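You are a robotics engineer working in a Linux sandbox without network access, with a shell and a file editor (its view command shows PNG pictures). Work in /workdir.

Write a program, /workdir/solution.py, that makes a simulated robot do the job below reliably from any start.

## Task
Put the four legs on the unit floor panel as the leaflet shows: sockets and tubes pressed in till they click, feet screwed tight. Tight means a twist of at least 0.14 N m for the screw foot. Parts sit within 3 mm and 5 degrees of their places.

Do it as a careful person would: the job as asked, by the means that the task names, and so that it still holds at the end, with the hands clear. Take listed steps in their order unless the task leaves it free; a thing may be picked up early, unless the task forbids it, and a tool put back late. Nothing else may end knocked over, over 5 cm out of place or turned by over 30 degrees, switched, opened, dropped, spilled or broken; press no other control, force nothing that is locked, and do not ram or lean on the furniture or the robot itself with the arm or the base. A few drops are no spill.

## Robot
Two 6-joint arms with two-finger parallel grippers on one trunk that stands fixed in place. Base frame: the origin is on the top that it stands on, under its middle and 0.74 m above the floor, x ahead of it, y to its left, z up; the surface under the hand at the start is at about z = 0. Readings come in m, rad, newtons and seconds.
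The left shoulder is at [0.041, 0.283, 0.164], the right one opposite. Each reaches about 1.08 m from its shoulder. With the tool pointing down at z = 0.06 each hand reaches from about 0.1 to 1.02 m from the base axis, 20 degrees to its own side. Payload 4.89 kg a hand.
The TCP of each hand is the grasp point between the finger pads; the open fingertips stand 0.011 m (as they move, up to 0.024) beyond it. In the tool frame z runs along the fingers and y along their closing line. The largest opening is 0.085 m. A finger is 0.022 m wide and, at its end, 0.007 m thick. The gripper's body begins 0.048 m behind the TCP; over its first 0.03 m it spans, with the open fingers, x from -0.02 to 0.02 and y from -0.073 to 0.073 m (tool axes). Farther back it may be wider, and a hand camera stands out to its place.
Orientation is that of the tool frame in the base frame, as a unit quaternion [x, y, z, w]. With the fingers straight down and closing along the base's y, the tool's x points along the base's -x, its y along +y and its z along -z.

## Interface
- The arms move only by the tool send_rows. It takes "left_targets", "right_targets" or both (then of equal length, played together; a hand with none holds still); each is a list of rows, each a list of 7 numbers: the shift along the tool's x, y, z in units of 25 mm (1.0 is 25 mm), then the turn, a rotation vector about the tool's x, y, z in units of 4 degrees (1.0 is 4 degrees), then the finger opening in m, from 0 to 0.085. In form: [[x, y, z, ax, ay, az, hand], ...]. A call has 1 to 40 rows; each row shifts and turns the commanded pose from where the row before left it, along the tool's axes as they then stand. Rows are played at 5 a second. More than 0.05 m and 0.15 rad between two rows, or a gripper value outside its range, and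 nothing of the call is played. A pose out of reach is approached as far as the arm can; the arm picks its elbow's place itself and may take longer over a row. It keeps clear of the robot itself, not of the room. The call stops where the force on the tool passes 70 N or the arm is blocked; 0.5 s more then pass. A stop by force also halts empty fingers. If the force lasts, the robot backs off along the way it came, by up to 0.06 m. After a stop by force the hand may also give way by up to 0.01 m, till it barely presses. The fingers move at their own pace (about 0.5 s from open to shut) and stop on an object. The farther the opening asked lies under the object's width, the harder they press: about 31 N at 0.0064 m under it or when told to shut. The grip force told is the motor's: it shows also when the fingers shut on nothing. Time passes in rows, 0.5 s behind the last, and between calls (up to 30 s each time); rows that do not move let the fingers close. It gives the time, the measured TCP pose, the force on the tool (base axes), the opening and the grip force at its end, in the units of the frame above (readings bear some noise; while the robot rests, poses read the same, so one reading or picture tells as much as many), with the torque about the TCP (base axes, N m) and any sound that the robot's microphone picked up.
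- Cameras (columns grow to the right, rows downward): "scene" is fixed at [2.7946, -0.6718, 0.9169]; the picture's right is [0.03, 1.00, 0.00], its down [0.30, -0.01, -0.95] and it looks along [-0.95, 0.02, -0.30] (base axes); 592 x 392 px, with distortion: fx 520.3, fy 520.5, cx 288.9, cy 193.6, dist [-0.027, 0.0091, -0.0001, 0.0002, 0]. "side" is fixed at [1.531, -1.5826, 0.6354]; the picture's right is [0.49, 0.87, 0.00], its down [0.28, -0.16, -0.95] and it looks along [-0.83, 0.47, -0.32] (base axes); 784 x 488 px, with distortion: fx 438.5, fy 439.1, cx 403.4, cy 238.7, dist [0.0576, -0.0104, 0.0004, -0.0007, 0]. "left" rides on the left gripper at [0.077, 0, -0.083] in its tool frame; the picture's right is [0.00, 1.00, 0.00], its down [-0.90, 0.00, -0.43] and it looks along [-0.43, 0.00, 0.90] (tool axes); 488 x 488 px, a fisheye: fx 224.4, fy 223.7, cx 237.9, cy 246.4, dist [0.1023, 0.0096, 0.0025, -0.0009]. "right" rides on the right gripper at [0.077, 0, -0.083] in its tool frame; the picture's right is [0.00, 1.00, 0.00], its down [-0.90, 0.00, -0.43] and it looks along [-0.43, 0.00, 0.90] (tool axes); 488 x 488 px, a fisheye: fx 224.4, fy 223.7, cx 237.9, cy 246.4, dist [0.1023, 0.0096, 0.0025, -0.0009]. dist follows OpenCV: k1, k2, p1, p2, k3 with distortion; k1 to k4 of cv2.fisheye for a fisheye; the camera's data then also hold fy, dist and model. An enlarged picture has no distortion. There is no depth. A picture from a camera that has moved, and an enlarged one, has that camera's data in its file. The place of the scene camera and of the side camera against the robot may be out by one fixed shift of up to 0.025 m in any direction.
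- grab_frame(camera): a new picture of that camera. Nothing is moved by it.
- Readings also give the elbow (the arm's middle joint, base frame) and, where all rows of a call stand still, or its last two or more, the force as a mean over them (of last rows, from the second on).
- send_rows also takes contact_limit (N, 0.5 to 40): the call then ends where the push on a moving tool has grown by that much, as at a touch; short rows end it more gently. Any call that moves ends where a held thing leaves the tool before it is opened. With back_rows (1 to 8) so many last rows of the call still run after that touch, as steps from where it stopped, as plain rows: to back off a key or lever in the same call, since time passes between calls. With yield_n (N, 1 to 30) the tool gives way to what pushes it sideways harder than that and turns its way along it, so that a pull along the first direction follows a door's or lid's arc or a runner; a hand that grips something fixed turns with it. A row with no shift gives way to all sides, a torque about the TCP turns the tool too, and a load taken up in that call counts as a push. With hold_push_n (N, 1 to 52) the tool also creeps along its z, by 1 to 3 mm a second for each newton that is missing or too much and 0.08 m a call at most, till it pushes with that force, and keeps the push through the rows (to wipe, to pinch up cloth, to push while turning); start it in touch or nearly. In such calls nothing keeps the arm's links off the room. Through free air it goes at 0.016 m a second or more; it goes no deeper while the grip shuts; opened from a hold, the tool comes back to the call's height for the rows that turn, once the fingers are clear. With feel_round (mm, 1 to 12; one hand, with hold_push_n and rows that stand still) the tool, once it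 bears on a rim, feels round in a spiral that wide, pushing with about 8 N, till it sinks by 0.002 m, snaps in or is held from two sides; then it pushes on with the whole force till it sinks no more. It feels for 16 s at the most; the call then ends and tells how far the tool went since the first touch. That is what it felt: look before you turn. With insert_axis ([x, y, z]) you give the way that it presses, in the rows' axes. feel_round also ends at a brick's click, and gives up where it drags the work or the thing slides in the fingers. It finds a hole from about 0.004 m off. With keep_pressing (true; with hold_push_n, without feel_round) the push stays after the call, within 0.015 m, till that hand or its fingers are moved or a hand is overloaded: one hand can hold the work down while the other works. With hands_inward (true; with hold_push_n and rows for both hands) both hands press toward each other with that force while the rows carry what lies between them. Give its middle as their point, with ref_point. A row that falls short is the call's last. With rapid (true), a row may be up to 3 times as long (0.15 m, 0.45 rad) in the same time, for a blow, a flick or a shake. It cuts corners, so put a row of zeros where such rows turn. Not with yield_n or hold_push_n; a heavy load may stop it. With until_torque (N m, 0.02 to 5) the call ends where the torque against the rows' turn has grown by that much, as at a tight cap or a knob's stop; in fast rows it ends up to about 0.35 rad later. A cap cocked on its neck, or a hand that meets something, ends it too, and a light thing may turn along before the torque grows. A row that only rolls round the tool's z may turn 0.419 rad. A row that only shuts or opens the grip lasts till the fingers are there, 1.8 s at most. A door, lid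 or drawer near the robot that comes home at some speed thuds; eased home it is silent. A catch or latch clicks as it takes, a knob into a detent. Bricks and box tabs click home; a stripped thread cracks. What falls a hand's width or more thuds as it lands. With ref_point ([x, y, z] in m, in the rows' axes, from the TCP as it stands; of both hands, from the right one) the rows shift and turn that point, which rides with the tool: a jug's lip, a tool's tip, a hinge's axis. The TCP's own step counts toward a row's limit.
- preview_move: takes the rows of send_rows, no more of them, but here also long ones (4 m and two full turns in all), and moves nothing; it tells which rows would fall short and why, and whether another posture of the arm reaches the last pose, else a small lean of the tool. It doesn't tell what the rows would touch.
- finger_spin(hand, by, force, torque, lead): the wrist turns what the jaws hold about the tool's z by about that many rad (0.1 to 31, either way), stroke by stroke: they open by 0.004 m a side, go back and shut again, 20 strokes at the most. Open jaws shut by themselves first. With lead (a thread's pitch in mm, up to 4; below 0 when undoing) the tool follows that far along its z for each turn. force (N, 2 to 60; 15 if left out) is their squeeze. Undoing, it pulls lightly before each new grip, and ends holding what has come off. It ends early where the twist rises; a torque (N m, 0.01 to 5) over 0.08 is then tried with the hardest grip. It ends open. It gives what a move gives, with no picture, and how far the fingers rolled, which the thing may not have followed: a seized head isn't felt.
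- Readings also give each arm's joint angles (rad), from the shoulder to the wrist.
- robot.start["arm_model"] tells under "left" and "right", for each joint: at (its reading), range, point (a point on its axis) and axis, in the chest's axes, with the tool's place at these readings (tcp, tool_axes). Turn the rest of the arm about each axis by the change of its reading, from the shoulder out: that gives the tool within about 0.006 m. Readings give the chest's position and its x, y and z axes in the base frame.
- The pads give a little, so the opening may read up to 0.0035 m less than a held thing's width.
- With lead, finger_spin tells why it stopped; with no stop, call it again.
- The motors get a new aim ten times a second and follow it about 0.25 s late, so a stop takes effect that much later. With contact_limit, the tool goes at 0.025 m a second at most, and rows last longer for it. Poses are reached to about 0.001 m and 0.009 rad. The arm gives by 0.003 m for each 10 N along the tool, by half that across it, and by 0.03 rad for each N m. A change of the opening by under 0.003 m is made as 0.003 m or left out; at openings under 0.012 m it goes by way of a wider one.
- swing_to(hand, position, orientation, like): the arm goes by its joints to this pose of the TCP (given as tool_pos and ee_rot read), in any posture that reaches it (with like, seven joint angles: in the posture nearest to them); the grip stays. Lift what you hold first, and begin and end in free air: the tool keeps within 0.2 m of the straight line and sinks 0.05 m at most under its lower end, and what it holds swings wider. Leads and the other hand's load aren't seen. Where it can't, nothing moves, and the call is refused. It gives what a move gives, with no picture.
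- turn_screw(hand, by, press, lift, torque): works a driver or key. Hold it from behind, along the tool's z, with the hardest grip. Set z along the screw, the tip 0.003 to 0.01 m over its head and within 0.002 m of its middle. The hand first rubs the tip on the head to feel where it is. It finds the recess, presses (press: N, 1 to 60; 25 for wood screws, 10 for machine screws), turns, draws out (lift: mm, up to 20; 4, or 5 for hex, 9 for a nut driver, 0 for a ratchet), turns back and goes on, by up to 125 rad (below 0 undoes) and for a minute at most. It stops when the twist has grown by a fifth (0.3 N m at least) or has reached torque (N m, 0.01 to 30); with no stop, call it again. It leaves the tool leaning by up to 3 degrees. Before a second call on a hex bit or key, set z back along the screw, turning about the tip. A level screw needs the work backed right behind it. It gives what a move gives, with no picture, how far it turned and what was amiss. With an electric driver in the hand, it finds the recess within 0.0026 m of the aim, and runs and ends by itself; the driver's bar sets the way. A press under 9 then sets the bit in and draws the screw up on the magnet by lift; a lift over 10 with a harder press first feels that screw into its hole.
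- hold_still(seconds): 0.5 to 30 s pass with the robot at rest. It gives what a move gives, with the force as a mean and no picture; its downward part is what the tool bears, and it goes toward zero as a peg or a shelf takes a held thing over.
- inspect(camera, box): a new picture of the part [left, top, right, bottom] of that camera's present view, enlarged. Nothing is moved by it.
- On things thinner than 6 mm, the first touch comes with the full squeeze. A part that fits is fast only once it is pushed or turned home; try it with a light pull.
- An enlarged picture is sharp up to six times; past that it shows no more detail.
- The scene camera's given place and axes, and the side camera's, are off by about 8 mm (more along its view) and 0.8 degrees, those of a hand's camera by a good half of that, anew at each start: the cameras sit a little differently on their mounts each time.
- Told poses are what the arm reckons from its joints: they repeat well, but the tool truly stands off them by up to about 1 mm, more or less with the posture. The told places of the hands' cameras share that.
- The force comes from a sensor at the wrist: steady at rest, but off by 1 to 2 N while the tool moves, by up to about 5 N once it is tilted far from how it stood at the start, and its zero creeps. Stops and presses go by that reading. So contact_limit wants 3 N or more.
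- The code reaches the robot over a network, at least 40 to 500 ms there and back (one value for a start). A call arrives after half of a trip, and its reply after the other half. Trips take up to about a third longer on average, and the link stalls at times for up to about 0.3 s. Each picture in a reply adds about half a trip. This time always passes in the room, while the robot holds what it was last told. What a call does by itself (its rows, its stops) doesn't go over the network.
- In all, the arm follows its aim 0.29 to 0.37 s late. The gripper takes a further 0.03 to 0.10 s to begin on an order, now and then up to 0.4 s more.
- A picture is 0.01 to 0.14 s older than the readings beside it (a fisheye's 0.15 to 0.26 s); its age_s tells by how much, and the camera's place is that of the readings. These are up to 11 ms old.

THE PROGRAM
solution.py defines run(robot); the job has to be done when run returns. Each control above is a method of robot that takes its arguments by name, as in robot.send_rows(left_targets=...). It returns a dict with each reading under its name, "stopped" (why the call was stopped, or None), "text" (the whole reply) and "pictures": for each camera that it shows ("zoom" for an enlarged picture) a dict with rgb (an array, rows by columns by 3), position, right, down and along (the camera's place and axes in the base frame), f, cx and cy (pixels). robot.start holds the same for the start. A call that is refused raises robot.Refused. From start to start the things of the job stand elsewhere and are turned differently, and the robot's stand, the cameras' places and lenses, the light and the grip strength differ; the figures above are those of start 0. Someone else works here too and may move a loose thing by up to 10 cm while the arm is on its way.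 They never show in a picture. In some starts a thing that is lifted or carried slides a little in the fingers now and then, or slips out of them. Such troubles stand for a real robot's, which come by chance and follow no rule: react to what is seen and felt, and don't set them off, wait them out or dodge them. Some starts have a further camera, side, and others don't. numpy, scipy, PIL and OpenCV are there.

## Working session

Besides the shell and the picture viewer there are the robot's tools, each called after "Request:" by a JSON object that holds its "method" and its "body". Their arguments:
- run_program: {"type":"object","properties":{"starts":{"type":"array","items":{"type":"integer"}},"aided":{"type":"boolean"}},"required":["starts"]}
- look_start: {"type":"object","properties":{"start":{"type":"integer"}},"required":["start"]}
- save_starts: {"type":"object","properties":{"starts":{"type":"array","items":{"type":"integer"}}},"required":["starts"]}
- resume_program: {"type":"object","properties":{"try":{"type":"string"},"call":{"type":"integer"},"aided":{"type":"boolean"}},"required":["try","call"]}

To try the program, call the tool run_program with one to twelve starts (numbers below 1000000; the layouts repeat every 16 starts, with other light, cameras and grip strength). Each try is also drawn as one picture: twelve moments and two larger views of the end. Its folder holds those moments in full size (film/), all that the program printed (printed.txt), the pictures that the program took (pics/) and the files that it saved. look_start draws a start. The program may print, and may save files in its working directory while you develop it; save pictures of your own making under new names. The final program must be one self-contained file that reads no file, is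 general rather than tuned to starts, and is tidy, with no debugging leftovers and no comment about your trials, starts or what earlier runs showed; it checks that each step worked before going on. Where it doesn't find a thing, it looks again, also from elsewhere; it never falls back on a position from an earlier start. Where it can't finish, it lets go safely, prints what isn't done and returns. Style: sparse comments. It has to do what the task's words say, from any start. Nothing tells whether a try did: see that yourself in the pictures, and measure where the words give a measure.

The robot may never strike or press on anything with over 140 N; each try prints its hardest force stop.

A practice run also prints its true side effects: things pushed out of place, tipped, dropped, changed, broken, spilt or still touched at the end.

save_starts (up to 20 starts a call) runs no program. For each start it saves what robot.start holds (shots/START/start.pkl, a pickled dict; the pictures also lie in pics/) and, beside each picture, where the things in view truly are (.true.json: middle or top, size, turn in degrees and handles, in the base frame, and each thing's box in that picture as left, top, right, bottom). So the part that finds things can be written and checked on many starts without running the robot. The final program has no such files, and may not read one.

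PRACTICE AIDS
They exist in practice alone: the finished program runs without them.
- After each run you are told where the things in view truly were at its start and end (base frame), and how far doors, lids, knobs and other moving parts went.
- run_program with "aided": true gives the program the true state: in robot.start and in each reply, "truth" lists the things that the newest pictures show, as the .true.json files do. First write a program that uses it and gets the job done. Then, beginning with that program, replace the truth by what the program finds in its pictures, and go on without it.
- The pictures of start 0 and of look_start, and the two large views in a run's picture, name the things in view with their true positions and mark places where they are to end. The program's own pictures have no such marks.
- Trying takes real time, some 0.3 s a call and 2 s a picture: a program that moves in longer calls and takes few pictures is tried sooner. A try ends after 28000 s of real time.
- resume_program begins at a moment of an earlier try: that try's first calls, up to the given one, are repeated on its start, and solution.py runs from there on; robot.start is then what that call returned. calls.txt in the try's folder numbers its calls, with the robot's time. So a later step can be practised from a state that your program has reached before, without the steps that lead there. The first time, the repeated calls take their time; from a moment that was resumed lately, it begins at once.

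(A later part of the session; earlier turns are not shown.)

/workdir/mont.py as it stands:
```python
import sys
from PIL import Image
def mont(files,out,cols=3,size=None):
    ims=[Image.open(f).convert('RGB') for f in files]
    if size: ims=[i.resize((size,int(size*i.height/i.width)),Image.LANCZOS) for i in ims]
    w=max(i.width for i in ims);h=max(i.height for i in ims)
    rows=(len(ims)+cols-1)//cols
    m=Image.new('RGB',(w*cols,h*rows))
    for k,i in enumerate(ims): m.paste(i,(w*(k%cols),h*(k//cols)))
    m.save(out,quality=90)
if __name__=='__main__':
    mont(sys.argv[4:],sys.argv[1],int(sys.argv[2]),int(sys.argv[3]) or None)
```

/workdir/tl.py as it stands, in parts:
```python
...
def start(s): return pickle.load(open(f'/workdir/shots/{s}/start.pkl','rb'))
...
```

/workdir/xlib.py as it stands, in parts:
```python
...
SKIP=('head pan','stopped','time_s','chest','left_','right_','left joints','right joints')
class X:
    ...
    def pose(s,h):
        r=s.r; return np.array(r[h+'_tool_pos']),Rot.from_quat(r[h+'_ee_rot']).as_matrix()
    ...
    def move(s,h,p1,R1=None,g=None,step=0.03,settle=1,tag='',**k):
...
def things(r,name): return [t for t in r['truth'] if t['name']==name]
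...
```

View /workdir/v/a.jpg

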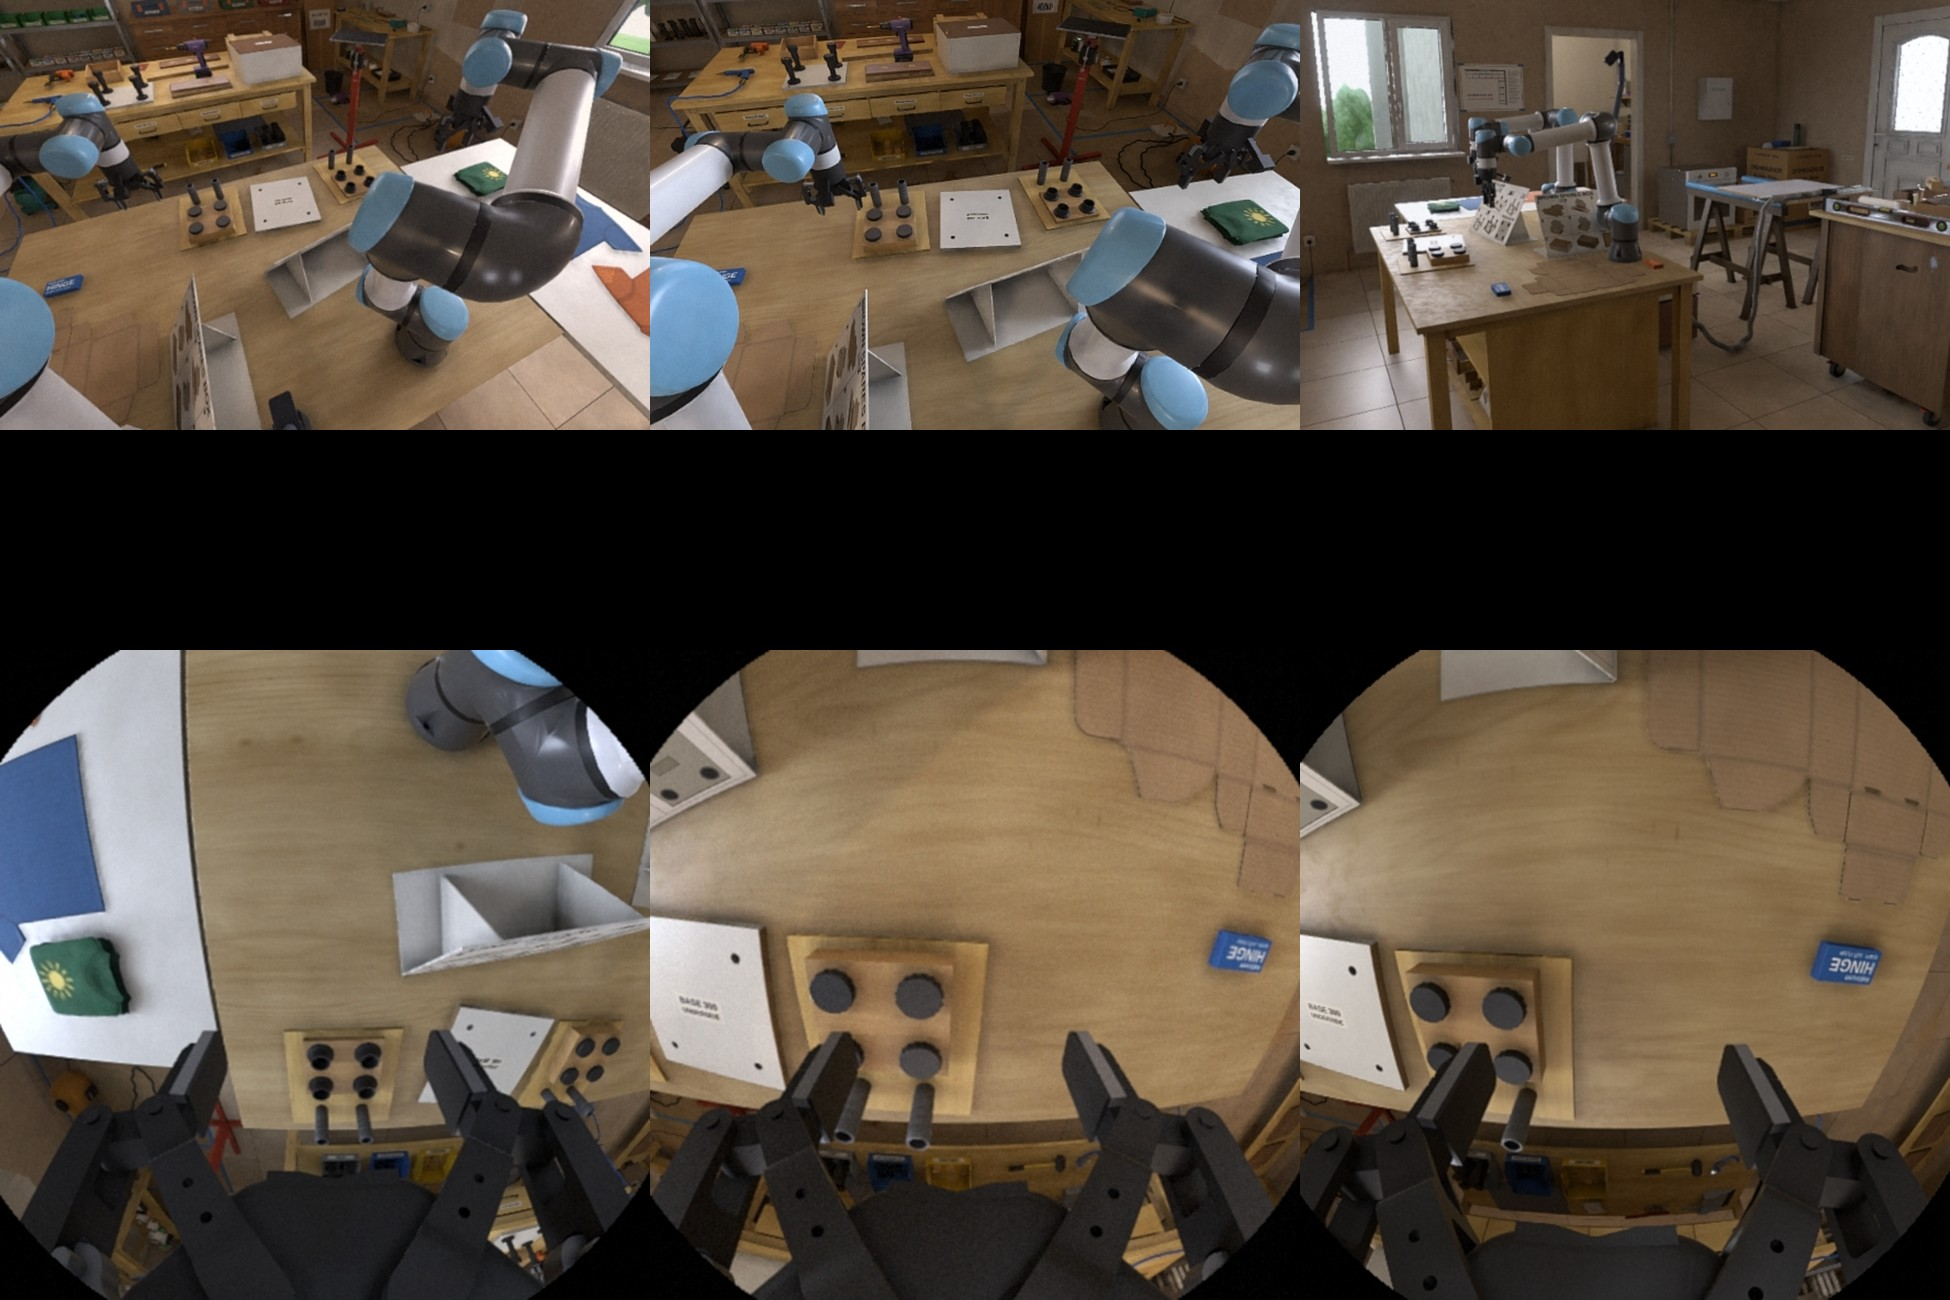

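```bash
cd /workdir; tail -3 runs/011_start29/calls.txt | cut -c1-150; cat >> xlib.py <<'E'
def ori(yaw,pitch=0,roll=0):
    return Rot.from_euler('ZYX',[yaw,-pitch,roll],degrees=True).as_matrix()@np.diag([-1,1,-1.])
def proj(c,P):
    P=np.asarray(P,float)-c['position']
    x,y,z=P@c['right'],P@c['down'],P@c['along']
    r=np.hypot(x,y)+1e-12;th=np.arctan2(r,z);k=c['dist'];t2=th*th
    s=th*(1+t2*(k[0]+t2*(k[1]+t2*(k[2]+t2*k[3]))))/r
    return np.stack([c['f']*x*s+c['cx'],c['fy']*y*s+c['cy']],-1)
def zoom(robot,h,P,half):
    r=robot.grab_frame(camera=h);u,v=proj(r['pictures'][h],P)
    robot.inspect(camera=h,box=[int(u-half),int(v-half),int(u+half),int(v+half)]);return r
E
cat > e5.py <<'E'
def run(robot):
    x=X(robot);h='left';x.show=lambda h,t:None
    T=np.array([0.669,0.279,0.025])
    x.move(h,[0.55,0.35,0.33],ori(0),g=0.085)
    x.move(h,[0.70,0.28,0.22],ori(0))
    r=zoom(robot,h,T,70);print(things(r,'leg tube'))
    x.move(h,[0.70,0.28,0.25],ori(0))
    for yaw in(-32,-122,58):
        d=np.array([np.cos(np.radians(yaw)),np.sin(np.radians(yaw)),0])
        x.move(h,T+[0,0,0.25],ori(yaw,0))
        x.move(h,T-0.08*d+[0,0,0.23],ori(yaw,25))
        zoom(robot,h,T,55)
    x.move(h,[0.5,0.45,0.3],ori(0))
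    x.move(h,[0.5,0.5,0.25],ori(-110,0))
    x.move(h,[0.47,0.48,0.16],ori(-110,35))
    zoom(robot,h,[0.38,0.187,0.08],60)
    x.move(h,[0.47,0.48,0.3],ori(-90,35))
    x.move(h,[0.53,0.44,0.12],ori(-90,35))
    zoom(robot,h,[0.525,0.309,0.04],55)
E
cat xlib.py e5.py > solution.py
```

```text
157 372.8 s send_rows
158 374.6 s send_rows
159 378.5 s send_rows
```

Request:
{"method": "resume_program", "body": {"try": "runs/011_start29", "call": 159, "aided": true}}

```text
start 29: the program ran to its end; ended at 417 s after 26 calls; force stops 0; side effects: none; picture: runs/012_start29/film.png
truly, at the start (base frame, m): unit floor panel middle [0.513, 0.179, 0.009], turned 134.0 degrees; leg socket middle [0.728, -0.082, 0.032], turned 138.0 degrees; leg tube middle [0.856, 0.058, 0.059], turned 138.0 degrees; screw foot middle [0.305, 0.331, 0.037], turned 134.0 degrees; leg socket middle [0.654, -0.015, 0.032], turned 138.0 degrees; leg tube middle [0.441, 0.464, 0.059], turned 134.0 degrees; screw foot middle [0.236, 0.403, 0.037], turned 134.0 degrees; leg socket middle [0.79, -0.014, 0.032], turned 138.0 degrees; leg tube middle [0.782, 0.126, 0.059], turned 138.0 degrees; screw foot middle [0.371, 0.395, 0.037], turned 134.0 degrees; leg socket middle [0.716, 0.053, 0.032], turned 138.0 degrees; leg tube middle [0.372, 0.535, 0.059], turned 134.0 degrees; screw foot middle [0.301, 0.467, 0.037], turned 134.0 degrees; unit floor leaflet middle [0.302, -0.075, 0.133], turned 140.0 degrees
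truly, at the end (base frame, m): unit floor panel middle [0.512, 0.18, 0.009], turned 130.0 degrees; leg socket middle [0.641, 0.171, 0.028], turned 133.0 degrees; leg tube middle [0.641, 0.172, 0.075], turned 136.0 degrees; screw foot middle [0.642, 0.172, 0.128], turned 133.0 degrees; leg socket middle [0.496, 0.049, 0.027], turned 135.0 degrees; leg tube middle [0.496, 0.049, 0.074], turned 132.0 degrees; screw foot middle [0.236, 0.403, 0.037], turned 134.0 degrees; leg socket middle [0.38, 0.187, 0.027], turned 135.0 degrees; leg tube middle [0.38, 0.187, 0.074], turned 137.0 degrees; screw foot middle [0.38, 0.187, 0.128], turned 135.0 degrees; leg socket middle [0.525, 0.309, 0.027], turned 135.0 degrees; leg tube middle [0.669, 0.279, 0.025], turned 148.0 degrees; screw foot middle [0.528, 0.306, 0.048], turned 135.0 degrees; unit floor parts board middle [0.342, 0.437, 0.023], turned 134.0 degrees
[{'name': 'leg tube', 'centre': [0.641, 0.172, 0.075], 'size': [0.032, 0.03, 0.1], 'yaw': 136.0, 'tilt': 0, 'foot_top_z': [0.025, 0.125]}, {'name': 'leg tube', 'centre': [0.496, 0.049, 0.074], 'size': [0.032, 0.03, 0.1], 'yaw': 132.0, 'tilt': 0, 'foot_top_z': [0.024, 0.124]}, {'name': 'leg tube', 'centre': [0.38, 0.187, 0.074], 'size': [0.032, 0.03, 0.1], 'yaw': 137.0, 'tilt': 0, 'foot_top_z': [0.024, 0.124]}, {'name': 'leg tube', 'centre': [0.669, 0.279, 0.025], 'size': [0.032, 0.03, 0.1], 'yaw': 148.0, 'tilt': 101, 'foot_top_z': [-0.001, 0.05]}]
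```

```bash
cd /workdir; ls runs/012_start29/pics/*zoom*png; python3 mont.py v/a.jpg 3 600 $(ls runs/012_start29/pics/*zoom*png)
```

```text
runs/012_start29/pics/195_zoom.png
runs/012_start29/pics/200_zoom.png
runs/012_start29/pics/205_zoom.png
runs/012_start29/pics/209_zoom.png
runs/012_start29/pics/214_zoom.png
runs/012_start29/pics/219_zoom.png
```

View /workdir/v/a.jpg

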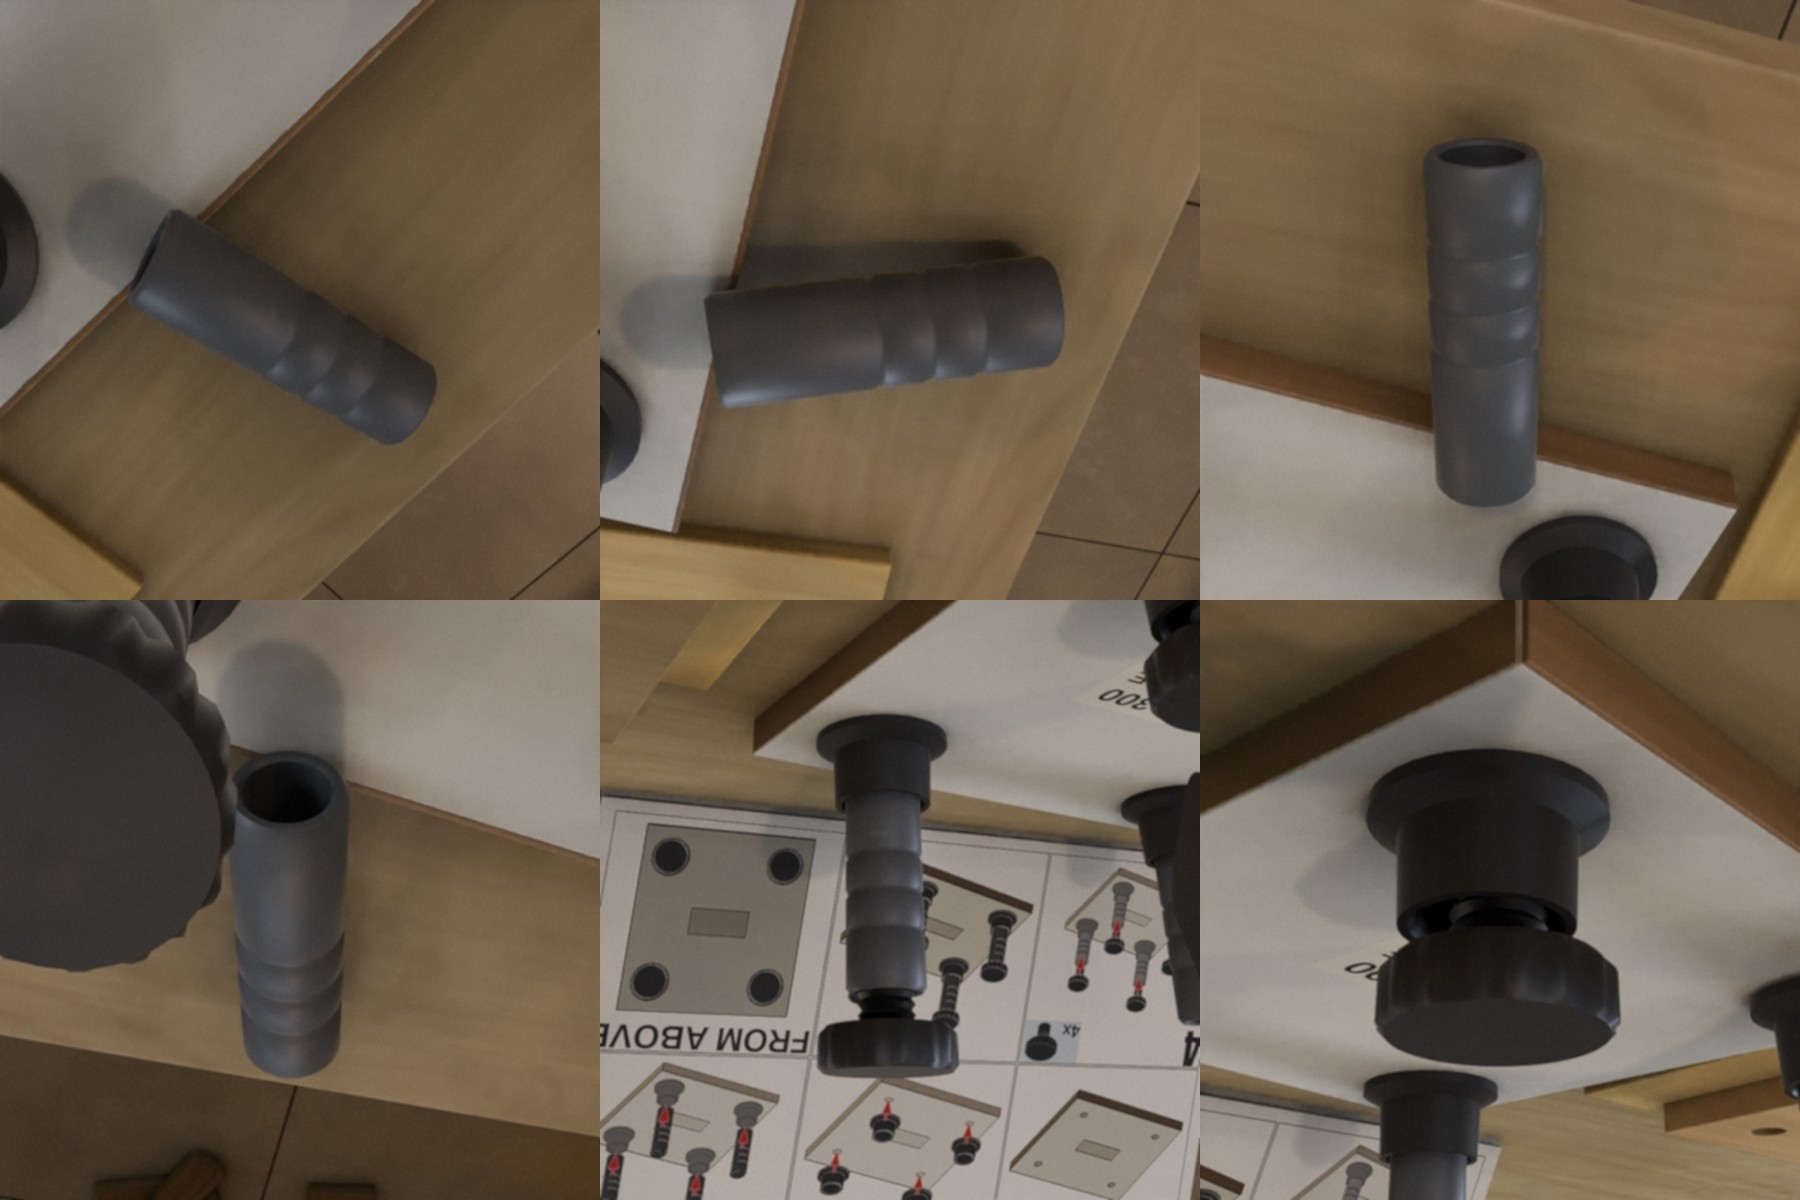

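```bash
cd /workdir; python3 - <<'E'
from tl import *
for s in range(32):
    r=start(s)
    print(s,*[(np.round(r[h+'_tool_pos'],2).tolist(),np.round(r[h+'_joint angles'][:2],2).tolist()) for h in('left','right')], r['left_ee_rot']==[0,1,0,0] and r['right_ee_rot']==[0,1,0,0])
E
```

```text
0 ([0.57, 0.21, 0.3], [0.14, 0.11]) ([0.53, -0.19, 0.34], [0.2, 0.03]) True
1 ([0.61, 0.31, 0.29], [-0.04, 0.14]) ([0.55, -0.12, 0.33], [0.31, 0.15]) False
2 ([0.53, 0.19, 0.28], [0.19, 0.04]) ([0.48, -0.29, 0.3], [-0.0, -0.16]) True
3 ([0.56, 0.38, 0.32], [-0.2, -0.02]) ([0.54, -0.14, 0.28], [0.29, 0.13]) True
4 ([0.52, 0.39, 0.27], [-0.24, -0.11]) ([0.55, -0.11, 0.27], [0.32, 0.18]) False
5 ([0.51, 0.38, 0.25], [-0.22, -0.12]) ([0.54, -0.14, 0.34], [0.29, 0.12]) True
6 ([0.57, 0.35, 0.26], [-0.14, 0.04]) ([0.55, -0.11, 0.26], [0.32, 0.18]) False
7 ([0.61, 0.36, 0.24], [-0.13, 0.14]) ([0.54, -0.15, 0.33], [0.27, 0.1]) False
8 ([0.5, 0.26, 0.32], [0.07, -0.1]) ([0.38, -0.07, 0.34], [0.55, -0.08]) False
9 ([0.45, 0.48, 0.26], [-0.51, -0.28]) ([0.44, -0.43, 0.34], [-0.39, -0.31]) False
10 ([0.39, 0.48, 0.3], [-0.59, -0.46]) ([0.45, -0.43, 0.26], [-0.37, -0.28]) False
11 ([0.63, 0.21, 0.3], [0.13, 0.25]) ([0.37, -0.63, 0.43], [-0.95, -0.3]) False
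12 ([0.46, 0.38, 0.25], [-0.24, -0.25]) ([0.38, -0.1, 0.34], [0.5, -0.14]) False
13 ([0.31, 0.79, 0.28], [-1.27, -0.15]) ([0.45, -0.43, 0.27], [-0.38, -0.3]) False
14 ([0.53, 0.18, 0.32], [0.21, 0.04]) ([0.55, -0.28, 0.28], [0.01, 0.01]) False
15 ([0.41, 0.5, 0.31], [-0.59, -0.37]) ([0.44, -0.44, 0.29], [-0.41, -0.33]) False
16 ([0.59, 0.28, 0.34], [0.0, 0.09]) ([0.42, -0.21, 0.32], [0.19, -0.23]) False
17 ([0.57, 0.31, 0.27], [-0.06, 0.04]) ([0.59, -0.2, 0.29], [0.16, 0.16]) True
18 ([0.53, 0.18, 0.31], [0.22, 0.06]) ([0.58, -0.27, 0.29], [0.03, 0.09]) False
19 ([0.52, 0.37, 0.28], [-0.19, -0.09]) ([0.54, -0.15, 0.27], [0.26, 0.12]) False
20 ([0.59, 0.48, 0.33], [-0.36, 0.07]) ([0.55, -0.13, 0.32], [0.3, 0.14]) True
21 ([0.54, 0.35, 0.25], [-0.13, -0.03]) ([0.55, -0.13, 0.33], [0.3, 0.14]) False
22 ([0.6, 0.3, 0.29], [-0.03, 0.11]) ([0.54, -0.15, 0.31], [0.27, 0.1]) False
23 ([0.54, 0.38, 0.24], [-0.2, -0.04]) ([0.55, -0.11, 0.33], [0.32, 0.16]) False
24 ([0.51, 0.36, 0.3], [-0.17, -0.14]) ([0.47, -0.89, 0.22], [2.5, -1.51]) False
25 ([0.31, 0.79, 0.24], [-1.27, -0.13]) ([0.47, 0.02, 0.28], [0.59, 0.24]) False
26 ([0.45, 0.49, 0.31], [-0.54, -0.28]) ([0.45, -0.43, 0.26], [-0.36, -0.27]) False
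27 ([0.63, 0.17, 0.26], [0.19, 0.29]) ([0.38, -0.63, 0.41], [-0.93, -0.3]) False
28 ([0.48, 0.38, 0.32], [-0.22, -0.21]) ([0.39, -0.04, 0.34], [0.59, -0.03]) True
29 ([0.32, 0.79, 0.3], [-1.26, -0.13]) ([0.44, -0.44, 0.29], [-0.42, -0.33]) True
30 ([0.54, 0.28, 0.26], [0.01, -0.0]) ([0.53, -0.18, 0.26], [0.22, 0.07]) True
31 ([0.31, 0.79, 0.25], [-1.27, -0.14]) ([0.47, 0.0, 0.34], [0.56, 0.2]) True
```

```bash
cd /workdir; python3 - <<'E'
from tl import *
for s in (24,8,25,13):
    r=start(s)
    for h in ('left','right'): print(s,h,r[h+'_tool_pos'],r[h+'_ee_rot'],r[h+'_joint angles'],r[h+'_elbow'])
    print(list(r['pictures']))
E
python3 mont.py v/a.jpg 2 800 shots/24/pics/000_s*.png shots/24/pics/000_right.png shots/24/pics/000_left.png
```

```text
24 left [0.5077, 0.3613, 0.2956] [0.0, 1.0, 0.0, 0.0] [-0.171, -0.136, 0.0, 1.829, 1.693, 1.571, -0.171] [0.004, 0.4031, 0.5849]
24 right [0.4673, -0.889, 0.2205] [0.0, 1.0, -0.002, -0.001] [2.505, -1.508, 0.0, 0.705, -0.805, 1.567, 2.506] [0.3969, -0.6781, 0.1908]
['scene', 'right', 'left', 'side']
8 left [0.4989, 0.2564, 0.3207] [0.0, 1.0, 0.0, 0.0] [0.066, -0.099, 0.0, 1.731, 1.632, 1.571, 0.066] [0.0169, 0.416, 0.587]
8 right [0.3825, -0.0667, 0.3391] [0.0, 1.0, 0.001, 0.0] [0.546, -0.079, 0.0, 1.667, 1.588, 1.571, 0.546] [0.0278, -0.431, 0.588]
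['scene', 'right', 'left', 'side']
25 left [0.3134, 0.7858, 0.2432] [0.0, 1.0, 0.0, 0.0] [-1.271, -0.129, 0.0, 1.958, 1.829, 1.571, -1.271] [0.051, 0.366, 0.5849]
25 right [0.4743, 0.0181, 0.2761] [0.0, 1.0, 0.001, 0.001] [0.59, 0.237, 0.0, 1.485, 1.724, 1.571, 0.588] [0.1391, -0.3589, 0.577]
['scene', 'right', 'left', 'side']
13 left [0.313, 0.7864, 0.2762] [-0.002, 1.0, 0.001, 0.0] [-1.272, -0.147, 0.0, 1.887, 1.742, 1.571, -1.269] [0.0478, 0.359, 0.585]
13 right [0.4474, -0.4291, 0.2664] [-0.001, 1.0, 0.002, 0.002] [-0.379, -0.297, 0.0, 2.026, 1.731, 1.567, -0.38] [-0.0528, -0.3681, 0.571]
['scene', 'right', 'left', 'side']
```

View /workdir/v/a.jpg

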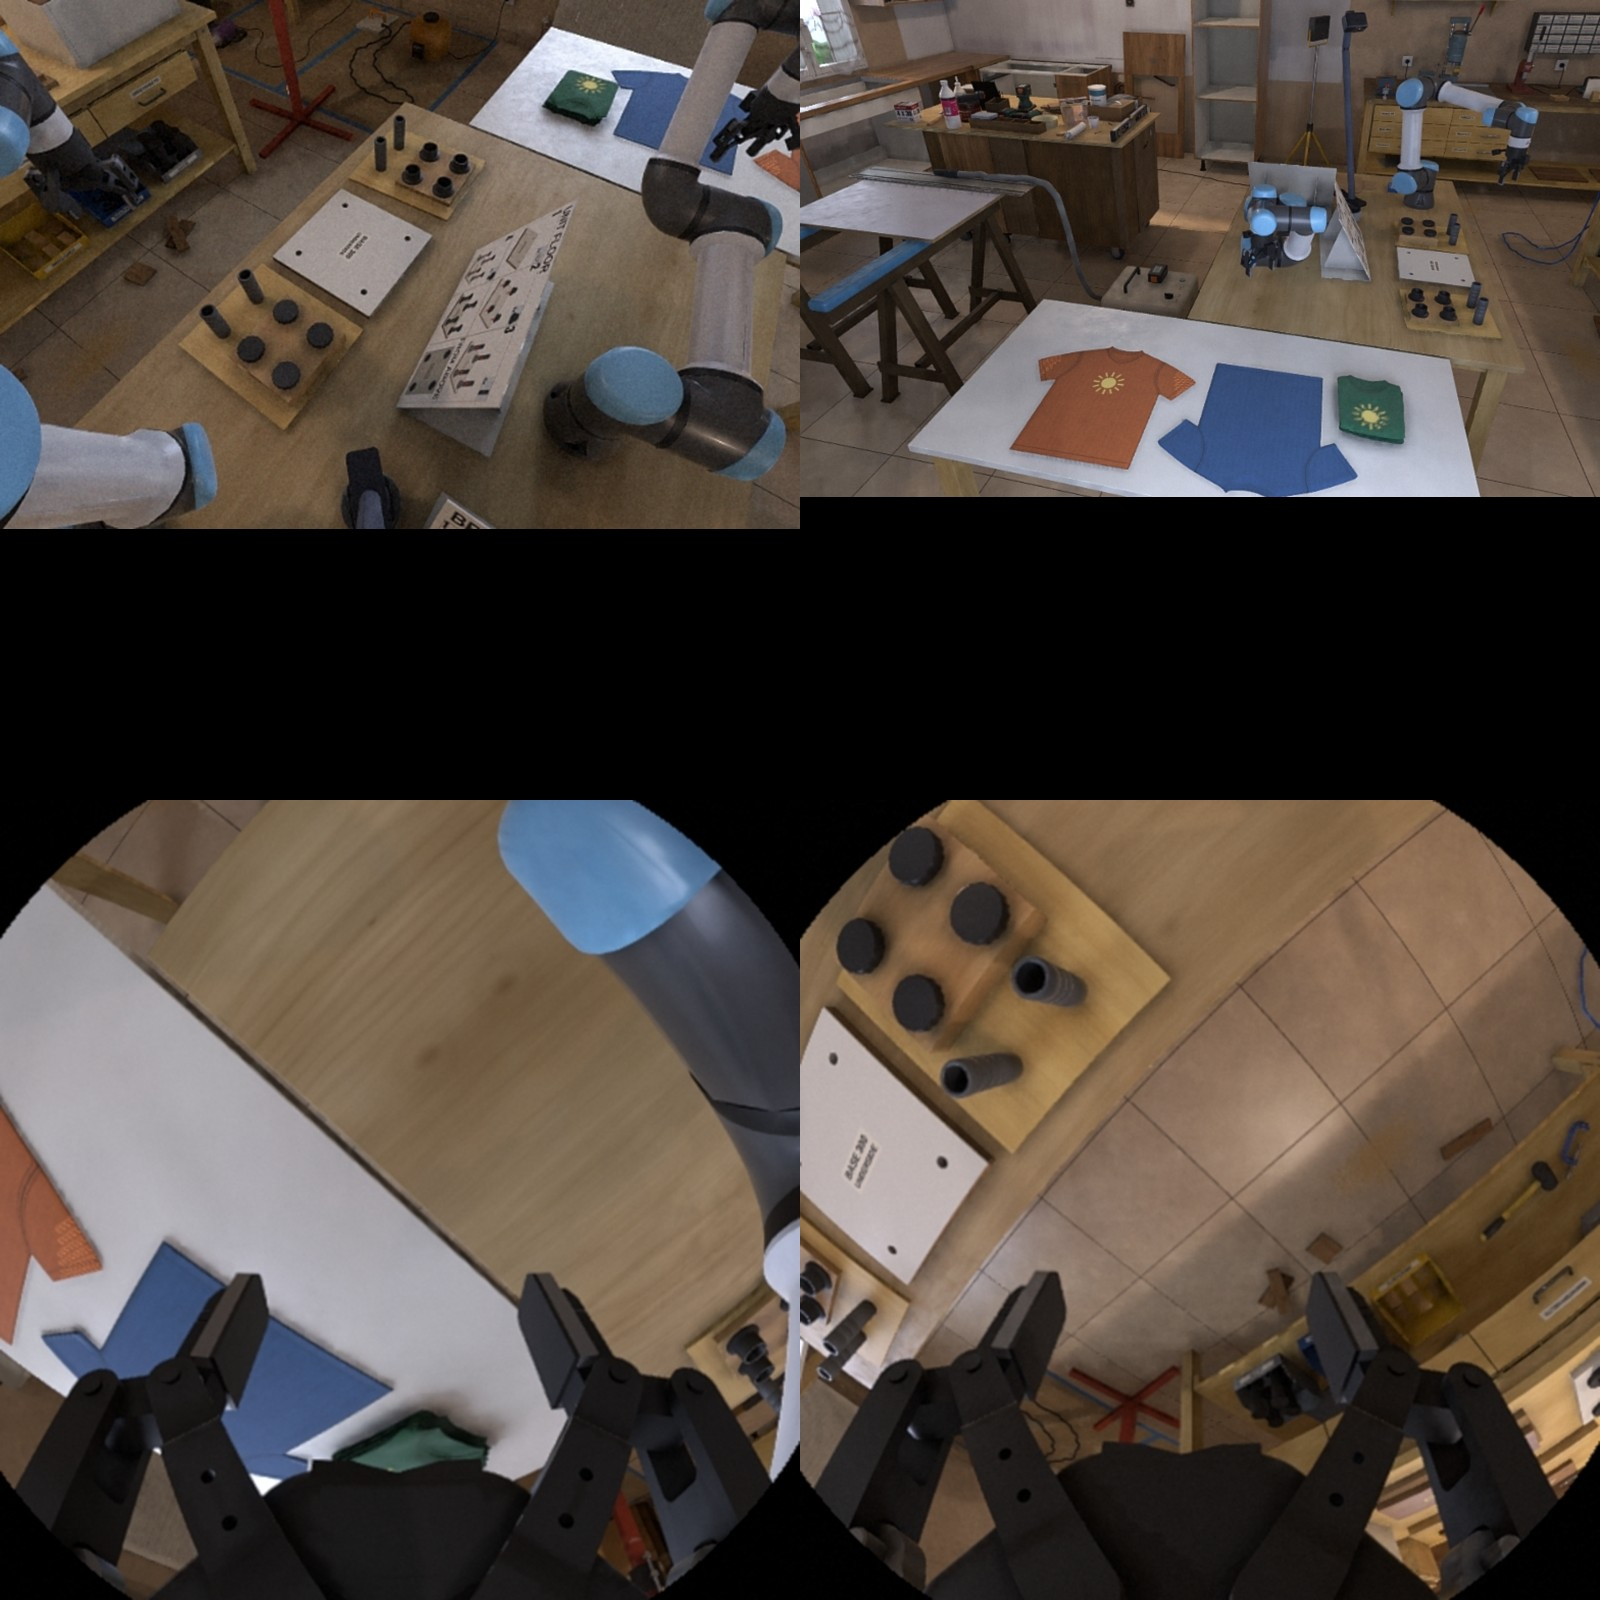

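```bash
cd /workdir; cat > e6.py <<'E'
def run(robot):
    x=X(robot);x.show=lambda h,t:print(h,x.r['stopped'],[l for l in x.r['text'].split('\n') if not l.startswith(SKIP)]) if x.r['stopped'] or 'leant' in x.r['text'] or 'reach' in x.r['text'] else None
    for h in('left','right'):
        x.move(h,x.pose(h)[0]*[1,1,0]+[0,0,0.45])
    for h,m in(('left',-1),('right',1)):
        q1=np.degrees(x.r[h+'_joint angles'][0])
        for d in(-60,0,60):
            x.move(h,x.pose(h)[0],ori(m*(q1+d)),settle=2)
            r=robot.grab_frame(camera=h)
E
cat xlib.py e6.py > solution.py
```

```text
(no output)
```

Request:
{"method": "run_program", "body": {"starts": [0,2,24,9,11,13]}}

```text
start 0: the program ran to its end; ended at 23 s after 14 calls; force stops 0; side effects: none; picture: runs/013_start0/film.png
truly, at the start (base frame, m): unit floor panel middle [0.522, -0.13, 0.009], turned 129.0 degrees; leg socket middle [0.732, -0.463, 0.032], turned 126.0 degrees; leg tube middle [0.886, -0.353, 0.059], turned 126.0 degrees; screw foot middle [0.293, -0.011, 0.037], turned 135.0 degrees; leg socket middle [0.673, -0.382, 0.032], turned 126.0 degrees; leg tube middle [0.428, 0.124, 0.059], turned 135.0 degrees; screw foot middle [0.223, 0.06, 0.037], turned 135.0 degrees; leg socket middle [0.806, -0.41, 0.032], turned 126.0 degrees; leg tube middle [0.828, -0.271, 0.059], turned 126.0 degrees; screw foot middle [0.359, 0.054, 0.037], turned 135.0 degrees; leg socket middle [0.748, -0.328, 0.032], turned 126.0 degrees; leg tube middle [0.357, 0.194, 0.059], turned 135.0 degrees; screw foot middle [0.288, 0.125, 0.037], turned 135.0 degrees; unit floor leaflet middle [0.298, -0.334, 0.133], turned 142.0 degrees; unit floor parts board middle [0.329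, 0.095, 0.023], turned 135.0 degrees; unit floor parts board middle [0.784, -0.364, 0.013], turned 126.0 degrees
truly, at the end (base frame, m): unit floor panel middle [0.522, -0.13, 0.009], turned 129.0 degrees; leg socket middle [0.732, -0.463, 0.032], turned 126.0 degrees; leg tube middle [0.886, -0.353, 0.059], turned 126.0 degrees; screw foot middle [0.293, -0.011, 0.037], turned 135.0 degrees; leg socket middle [0.673, -0.382, 0.032], turned 126.0 degrees; leg tube middle [0.428, 0.124, 0.059], turned 135.0 degrees; screw foot middle [0.223, 0.06, 0.037], turned 135.0 degrees; leg socket middle [0.806, -0.41, 0.032], turned 126.0 degrees; leg tube middle [0.828, -0.271, 0.059], turned 126.0 degrees; screw foot middle [0.359, 0.054, 0.037], turned 135.0 degrees; leg socket middle [0.748, -0.328, 0.032], turned 126.0 degrees; leg tube middle [0.357, 0.194, 0.059], turned 135.0 degrees; screw foot middle [0.288, 0.125, 0.037], turned 135.0 degrees

start 2: the program ran to its end; ended at 24 s after 14 calls; force stops 0; side effects: none; picture: runs/013_start2/film.png
truly, at the start (base frame, m): unit floor panel middle [0.502, -0.163, 0.009], turned 147.0 degrees; leg socket middle [0.731, -0.441, 0.032], turned 132.0 degrees; leg tube middle [0.871, -0.313, 0.059], turned 132.0 degrees; screw foot middle [0.293, -0.011, 0.037], turned 135.0 degrees; leg socket middle [0.664, -0.367, 0.032], turned 132.0 degrees; leg tube middle [0.428, 0.124, 0.059], turned 135.0 degrees; screw foot middle [0.223, 0.06, 0.037], turned 135.0 degrees; leg socket middle [0.799, -0.379, 0.032], turned 132.0 degrees; leg tube middle [0.804, -0.239, 0.059], turned 132.0 degrees; screw foot middle [0.359, 0.054, 0.037], turned 135.0 degrees; leg socket middle [0.732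, -0.305, 0.032], turned 132.0 degrees; leg tube middle [0.357, 0.194, 0.059], turned 135.0 degrees; screw foot middle [0.288, 0.125, 0.037], turned 135.0 degrees; unit floor leaflet middle [0.332, -0.453, 0.133], turned 133.0 degrees; unit floor parts board middle [0.329, 0.095, 0.023], turned 135.0 degrees; unit floor parts board middle [0.771, -0.337, 0.013], turned 132.0 degrees
truly, at the end (base frame, m): unit floor panel middle [0.502, -0.163, 0.009], turned 147.0 degrees; leg socket middle [0.731, -0.441, 0.032], turned 132.0 degrees; leg tube middle [0.871, -0.313, 0.059], turned 132.0 degrees; screw foot middle [0.293, -0.011, 0.037], turned 135.0 degrees; leg socket middle [0.664, -0.367, 0.032], turned 132.0 degrees; leg tube middle [0.428, 0.124, 0.059], turned 135.0 degrees; screw foot middle [0.223, 0.06, 0.037], turned 135.0 degrees; leg socket middle [0.799, -0.379, 0.032], turned 132.0 degrees; leg tube middle [0.804, -0.239, 0.059], turned 132.0 degrees; screw foot middle [0.359, 0.054, 0.037], turned 135.0 degrees; leg socket middle [0.732, -0.305, 0.032], turned 132.0 degrees; leg tube middle [0.357, 0.194, 0.059], turned 135.0 degrees; screw foot middle [0.288, 0.125, 0.037], turned 135.0 degrees; unit floor leaflet middle [0.332, -0.453, 0.133], turned 133.0 degrees

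start 24: the program ran to its end; ended at 24 s after 14 calls; force stops 0; side effects: none; picture: runs/013_start24/film.png
truly, at the start (base frame, m): unit floor panel middle [0.543, -0.056, 0.009], turned 134.0 degrees; leg socket middle [0.742, -0.381, 0.032], turned 138.0 degrees; leg tube middle [0.87, -0.24, 0.059], turned 138.0 degrees; screw foot middle [0.31, 0.046, 0.037], turned 133.0 degrees; leg socket middle [0.668, -0.314, 0.032], turned 138.0 degrees; leg tube middle [0.448, 0.176, 0.059], turned 133.0 degrees; screw foot middle [0.242, 0.118, 0.037], turned 133.0 degrees; leg socket middle [0.804, -0.313, 0.032], turned 138.0 degrees; leg tube middle [0.795, -0.173, 0.059], turned 138.0 degrees; screw foot middle [0.377, 0.109, 0.037], turned 133.0 degrees; leg socket middle [0.73, -0.246, 0.032], turned 138.0 degrees; leg tube middle [0.379, 0.249, 0.059], turned 133.0 degrees; screw foot middle [0.308, 0.181, 0.037], turned 133.0 degrees; unit floor parts board middle [0.348, 0.151, 0.023], turned 133.0 degrees
truly, at the end (base frame, m): unit floor panel middle [0.543, -0.056, 0.009], turned 134.0 degrees; leg socket middle [0.742, -0.381, 0.032], turned 138.0 degrees; leg tube middle [0.87, -0.24, 0.059], turned 138.0 degrees; screw foot middle [0.31, 0.046, 0.037], turned 133.0 degrees; leg socket middle [0.668, -0.314, 0.032], turned 138.0 degrees; leg tube middle [0.448, 0.176, 0.059], turned 133.0 degrees; screw foot middle [0.242, 0.118, 0.037], turned 133.0 degrees; leg socket middle [0.804, -0.313, 0.032], turned 138.0 degrees; leg tube middle [0.795, -0.173, 0.059], turned 138.0 degrees; screw foot middle [0.377, 0.109, 0.037], turned 133.0 degrees; leg socket middle [0.73, -0.246, 0.032], turned 138.0 degrees; leg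 tube middle [0.379, 0.249, 0.059], turned 133.0 degrees; screw foot middle [0.308, 0.181, 0.037], turned 133.0 degrees
right None ['right hand out of reach, approached as far as the arm can: row 5 (row 5: joint 3 at its end (1 is at the shoulder); short by 0.029 m and 0.0 rad)']

start 9: the program ran to its end; ended at 24 s after 14 calls; force stops 0; side effects: none; picture: runs/013_start9/film.png
truly, at the start (base frame, m): unit floor panel middle [0.521, 0.14, 0.009], turned 140.0 degrees; leg socket middle [0.743, -0.184, 0.032], turned 129.0 degrees; leg tube middle [0.89, -0.064, 0.059], turned 129.0 degrees; screw foot middle [0.289, 0.279, 0.037], turned 131.0 degrees; leg socket middle [0.679, -0.107, 0.032], turned 129.0 degrees; leg tube middle [0.432, 0.404, 0.059], turned 131.0 degrees; screw foot middle [0.223, 0.355, 0.037], turned 131.0 degrees; leg socket middle [0.814, -0.126, 0.032], turned 129.0 degrees; leg tube middle [0.826, 0.014, 0.059], turned 129.0 degrees; screw foot middle [0.358, 0.34, 0.037], turned 131.0 degrees; leg socket middle [0.75, -0.049, 0.032], turned 129.0 degrees; leg tube middle [0.366, 0.48, 0.059], turned 131.0 degrees; screw foot middle [0.292, 0.415, 0.037], turned 131.0 degrees; unit floor parts board middle [0.331, 0.383, 0.023], turned 131.0 degrees; unit floor leaflet middle [0.29, -0.118, 0.133], turned 152.0 degrees
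truly, at the end (base frame, m): unit floor panel middle [0.521, 0.14, 0.009], turned 140.0 degrees; leg socket middle [0.743, -0.184, 0.032], turned 129.0 degrees; leg tube middle [0.89, -0.064, 0.059], turned 129.0 degrees; screw foot middle [0.289, 0.279, 0.037], turned 131.0 degrees; leg socket middle [0.679, -0.107, 0.032], turned 129.0 degrees; leg tube middle [0.432, 0.404, 0.059], turned 131.0 degrees; screw foot middle [0.223, 0.355, 0.037], turned 131.0 degrees; leg socket middle [0.814, -0.126, 0.032], turned 129.0 degrees; leg tube middle [0.826, 0.014, 0.059], turned 129.0 degrees; screw foot middle [0.358, 0.34, 0.037], turned 131.0 degrees; leg socket middle [0.75, -0.049, 0.032], turned 129.0 degrees; leg tube middle [0.366, 0.48, 0.059], turned 131.0 degrees; screw foot middle [0.292, 0.415, 0.037], turned 131.0 degrees

start 11: the program ran to its end; ended at 24 s after 14 calls; force stops 0; side effects: none; picture: runs/013_start11/film.png
truly, at the start (base frame, m): unit floor panel middle [0.759, -0.231, 0.009], turned 81.0 degrees; leg socket middle [0.707, -0.627, 0.032], turned 91.0 degrees; leg tube middle [0.897, -0.623, 0.059], turned 91.0 degrees; screw foot middle [0.707, 0.027, 0.037], turned 87.0 degrees; leg socket middle [0.705, -0.527, 0.032], turned 91.0 degrees; leg tube middle [0.897, 0.015, 0.059], turned 87.0 degrees; screw foot middle [0.713, 0.126, 0.037], turned 87.0 degrees; leg socket middle [0.799, -0.625, 0.032], turned 91.0 degrees; leg tube middle [0.895, -0.523, 0.059], turned 91.0 degrees; screw foot middle [0.799, 0.021, 0.037], turned 87.0 degrees; leg socket middle [0.797, -0.525, 0.032], turned 91.0 degrees; leg tube middle [0.903, 0.115, 0.059], turned 87.0 degrees; screw foot middle [0.805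, 0.121, 0.037], turned 87.0 degrees; unit floor parts board middle [0.81, 0.071, 0.023], turned 87.0 degrees; brown spares box left lid wing middle [0.46, 0.409, 0.002], turned to 0.0 degrees (shut 90.0, open 0.0); brown spares box tuck flap middle [0.34, 0.318, 0.002], turned to -0.0 degrees (shut 90.0, open 0.0)
truly, at the end (base frame, m): unit floor panel middle [0.759, -0.231, 0.009], turned 81.0 degrees; leg socket middle [0.707, -0.627, 0.032], turned 91.0 degrees; leg tube middle [0.897, -0.623, 0.059], turned 91.0 degrees; screw foot middle [0.707, 0.027, 0.037], turned 87.0 degrees; leg socket middle [0.705, -0.527, 0.032], turned 91.0 degrees; leg tube middle [0.897, 0.015, 0.059], turned 87.0 degrees; screw foot middle [0.713, 0.126, 0.037], turned 87.0 degrees; leg socket middle [0.799, -0.625, 0.032], turned 91.0 degrees; leg tube middle [0.895, -0.523, 0.059], turned 91.0 degrees; screw foot middle [0.799, 0.021, 0.037], turned 87.0 degrees; leg socket middle [0.797, -0.525, 0.032], turned 91.0 degrees; leg tube middle [0.903, 0.115, 0.059], turned 87.0 degrees; screw foot middle [0.805, 0.121, 0.037], turned 87.0 degrees
truly, parts that move: brown spares box left lid wing turns from 90 (shut) to 0 (open) degrees: 0 at the start, 0 to 0 on the way, 0 at the end; brown spares box tuck flap turns from 90 (shut) to 0 (open) degrees: -0 at the start, -0 to -0 on the way, -0 at the end

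start 13: the program ran to its end; ended at 31 s after 14 calls; force stops 0; side effects: none; picture: runs/013_start13/film.png
truly, at the start (base frame, m): unit floor panel middle [0.513, 0.179, 0.009], turned 134.0 degrees; leg socket middle [0.728, -0.082, 0.032], turned 138.0 degrees; leg tube middle [0.856, 0.058, 0.059], turned 138.0 degrees; screw foot middle [0.305, 0.331, 0.037], turned 134.0 degrees; leg socket middle [0.654, -0.015, 0.032], turned 138.0 degrees; leg tube middle [0.441, 0.464, 0.059], turned 134.0 degrees; screw foot middle [0.236, 0.403, 0.037], turned 134.0 degrees; leg socket middle [0.79, -0.014, 0.032], turned 138.0 degrees; leg tube middle [0.782, 0.126, 0.059], turned 138.0 degrees; screw foot middle [0.371, 0.395, 0.037], turned 134.0 degrees; leg socket middle [0.716, 0.053, 0.032], turned 138.0 degrees; leg tube middle [0.372, 0.535, 0.059], turned 134.0 degrees; screw foot middle [0.301, 0.467, 0.037], turned 134.0 degrees; unit floor leaflet middle [0.302, -0.075, 0.133], turned 140.0 degrees
truly, at the end (base frame, m): unit floor panel middle [0.513, 0.179, 0.009], turned 134.0 degrees; leg socket middle [0.728, -0.082, 0.032], turned 138.0 degrees; leg tube middle [0.856, 0.058, 0.059], turned 138.0 degrees; screw foot middle [0.305, 0.331, 0.037], turned 134.0 degrees; leg socket middle [0.654, -0.015, 0.032], turned 138.0 degrees; leg tube middle [0.441, 0.464, 0.059], turned 134.0 degrees; screw foot middle [0.236, 0.403, 0.037], turned 134.0 degrees; leg socket middle [0.79, -0.014, 0.032], turned 138.0 degrees; leg tube middle [0.782, 0.126, 0.059], turned 138.0 degrees; screw foot middle [0.371, 0.395, 0.037], turned 134.0 degrees; leg socket middle [0.716, 0.053, 0.032], turned 138.0 degrees; leg tube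 middle [0.372, 0.535, 0.059], turned 134.0 degrees; screw foot middle [0.301, 0.467, 0.037], turned 134.0 degrees
```

```bash
cd /workdir; python3 mont.py v/a.jpg 6 330 $(for s in 0 2 24 9 11 13; do ls runs/013_start$s/pics/*.png | grep -v 000_; done)
```

```text
(no output)
```

View /workdir/v/a.jpg

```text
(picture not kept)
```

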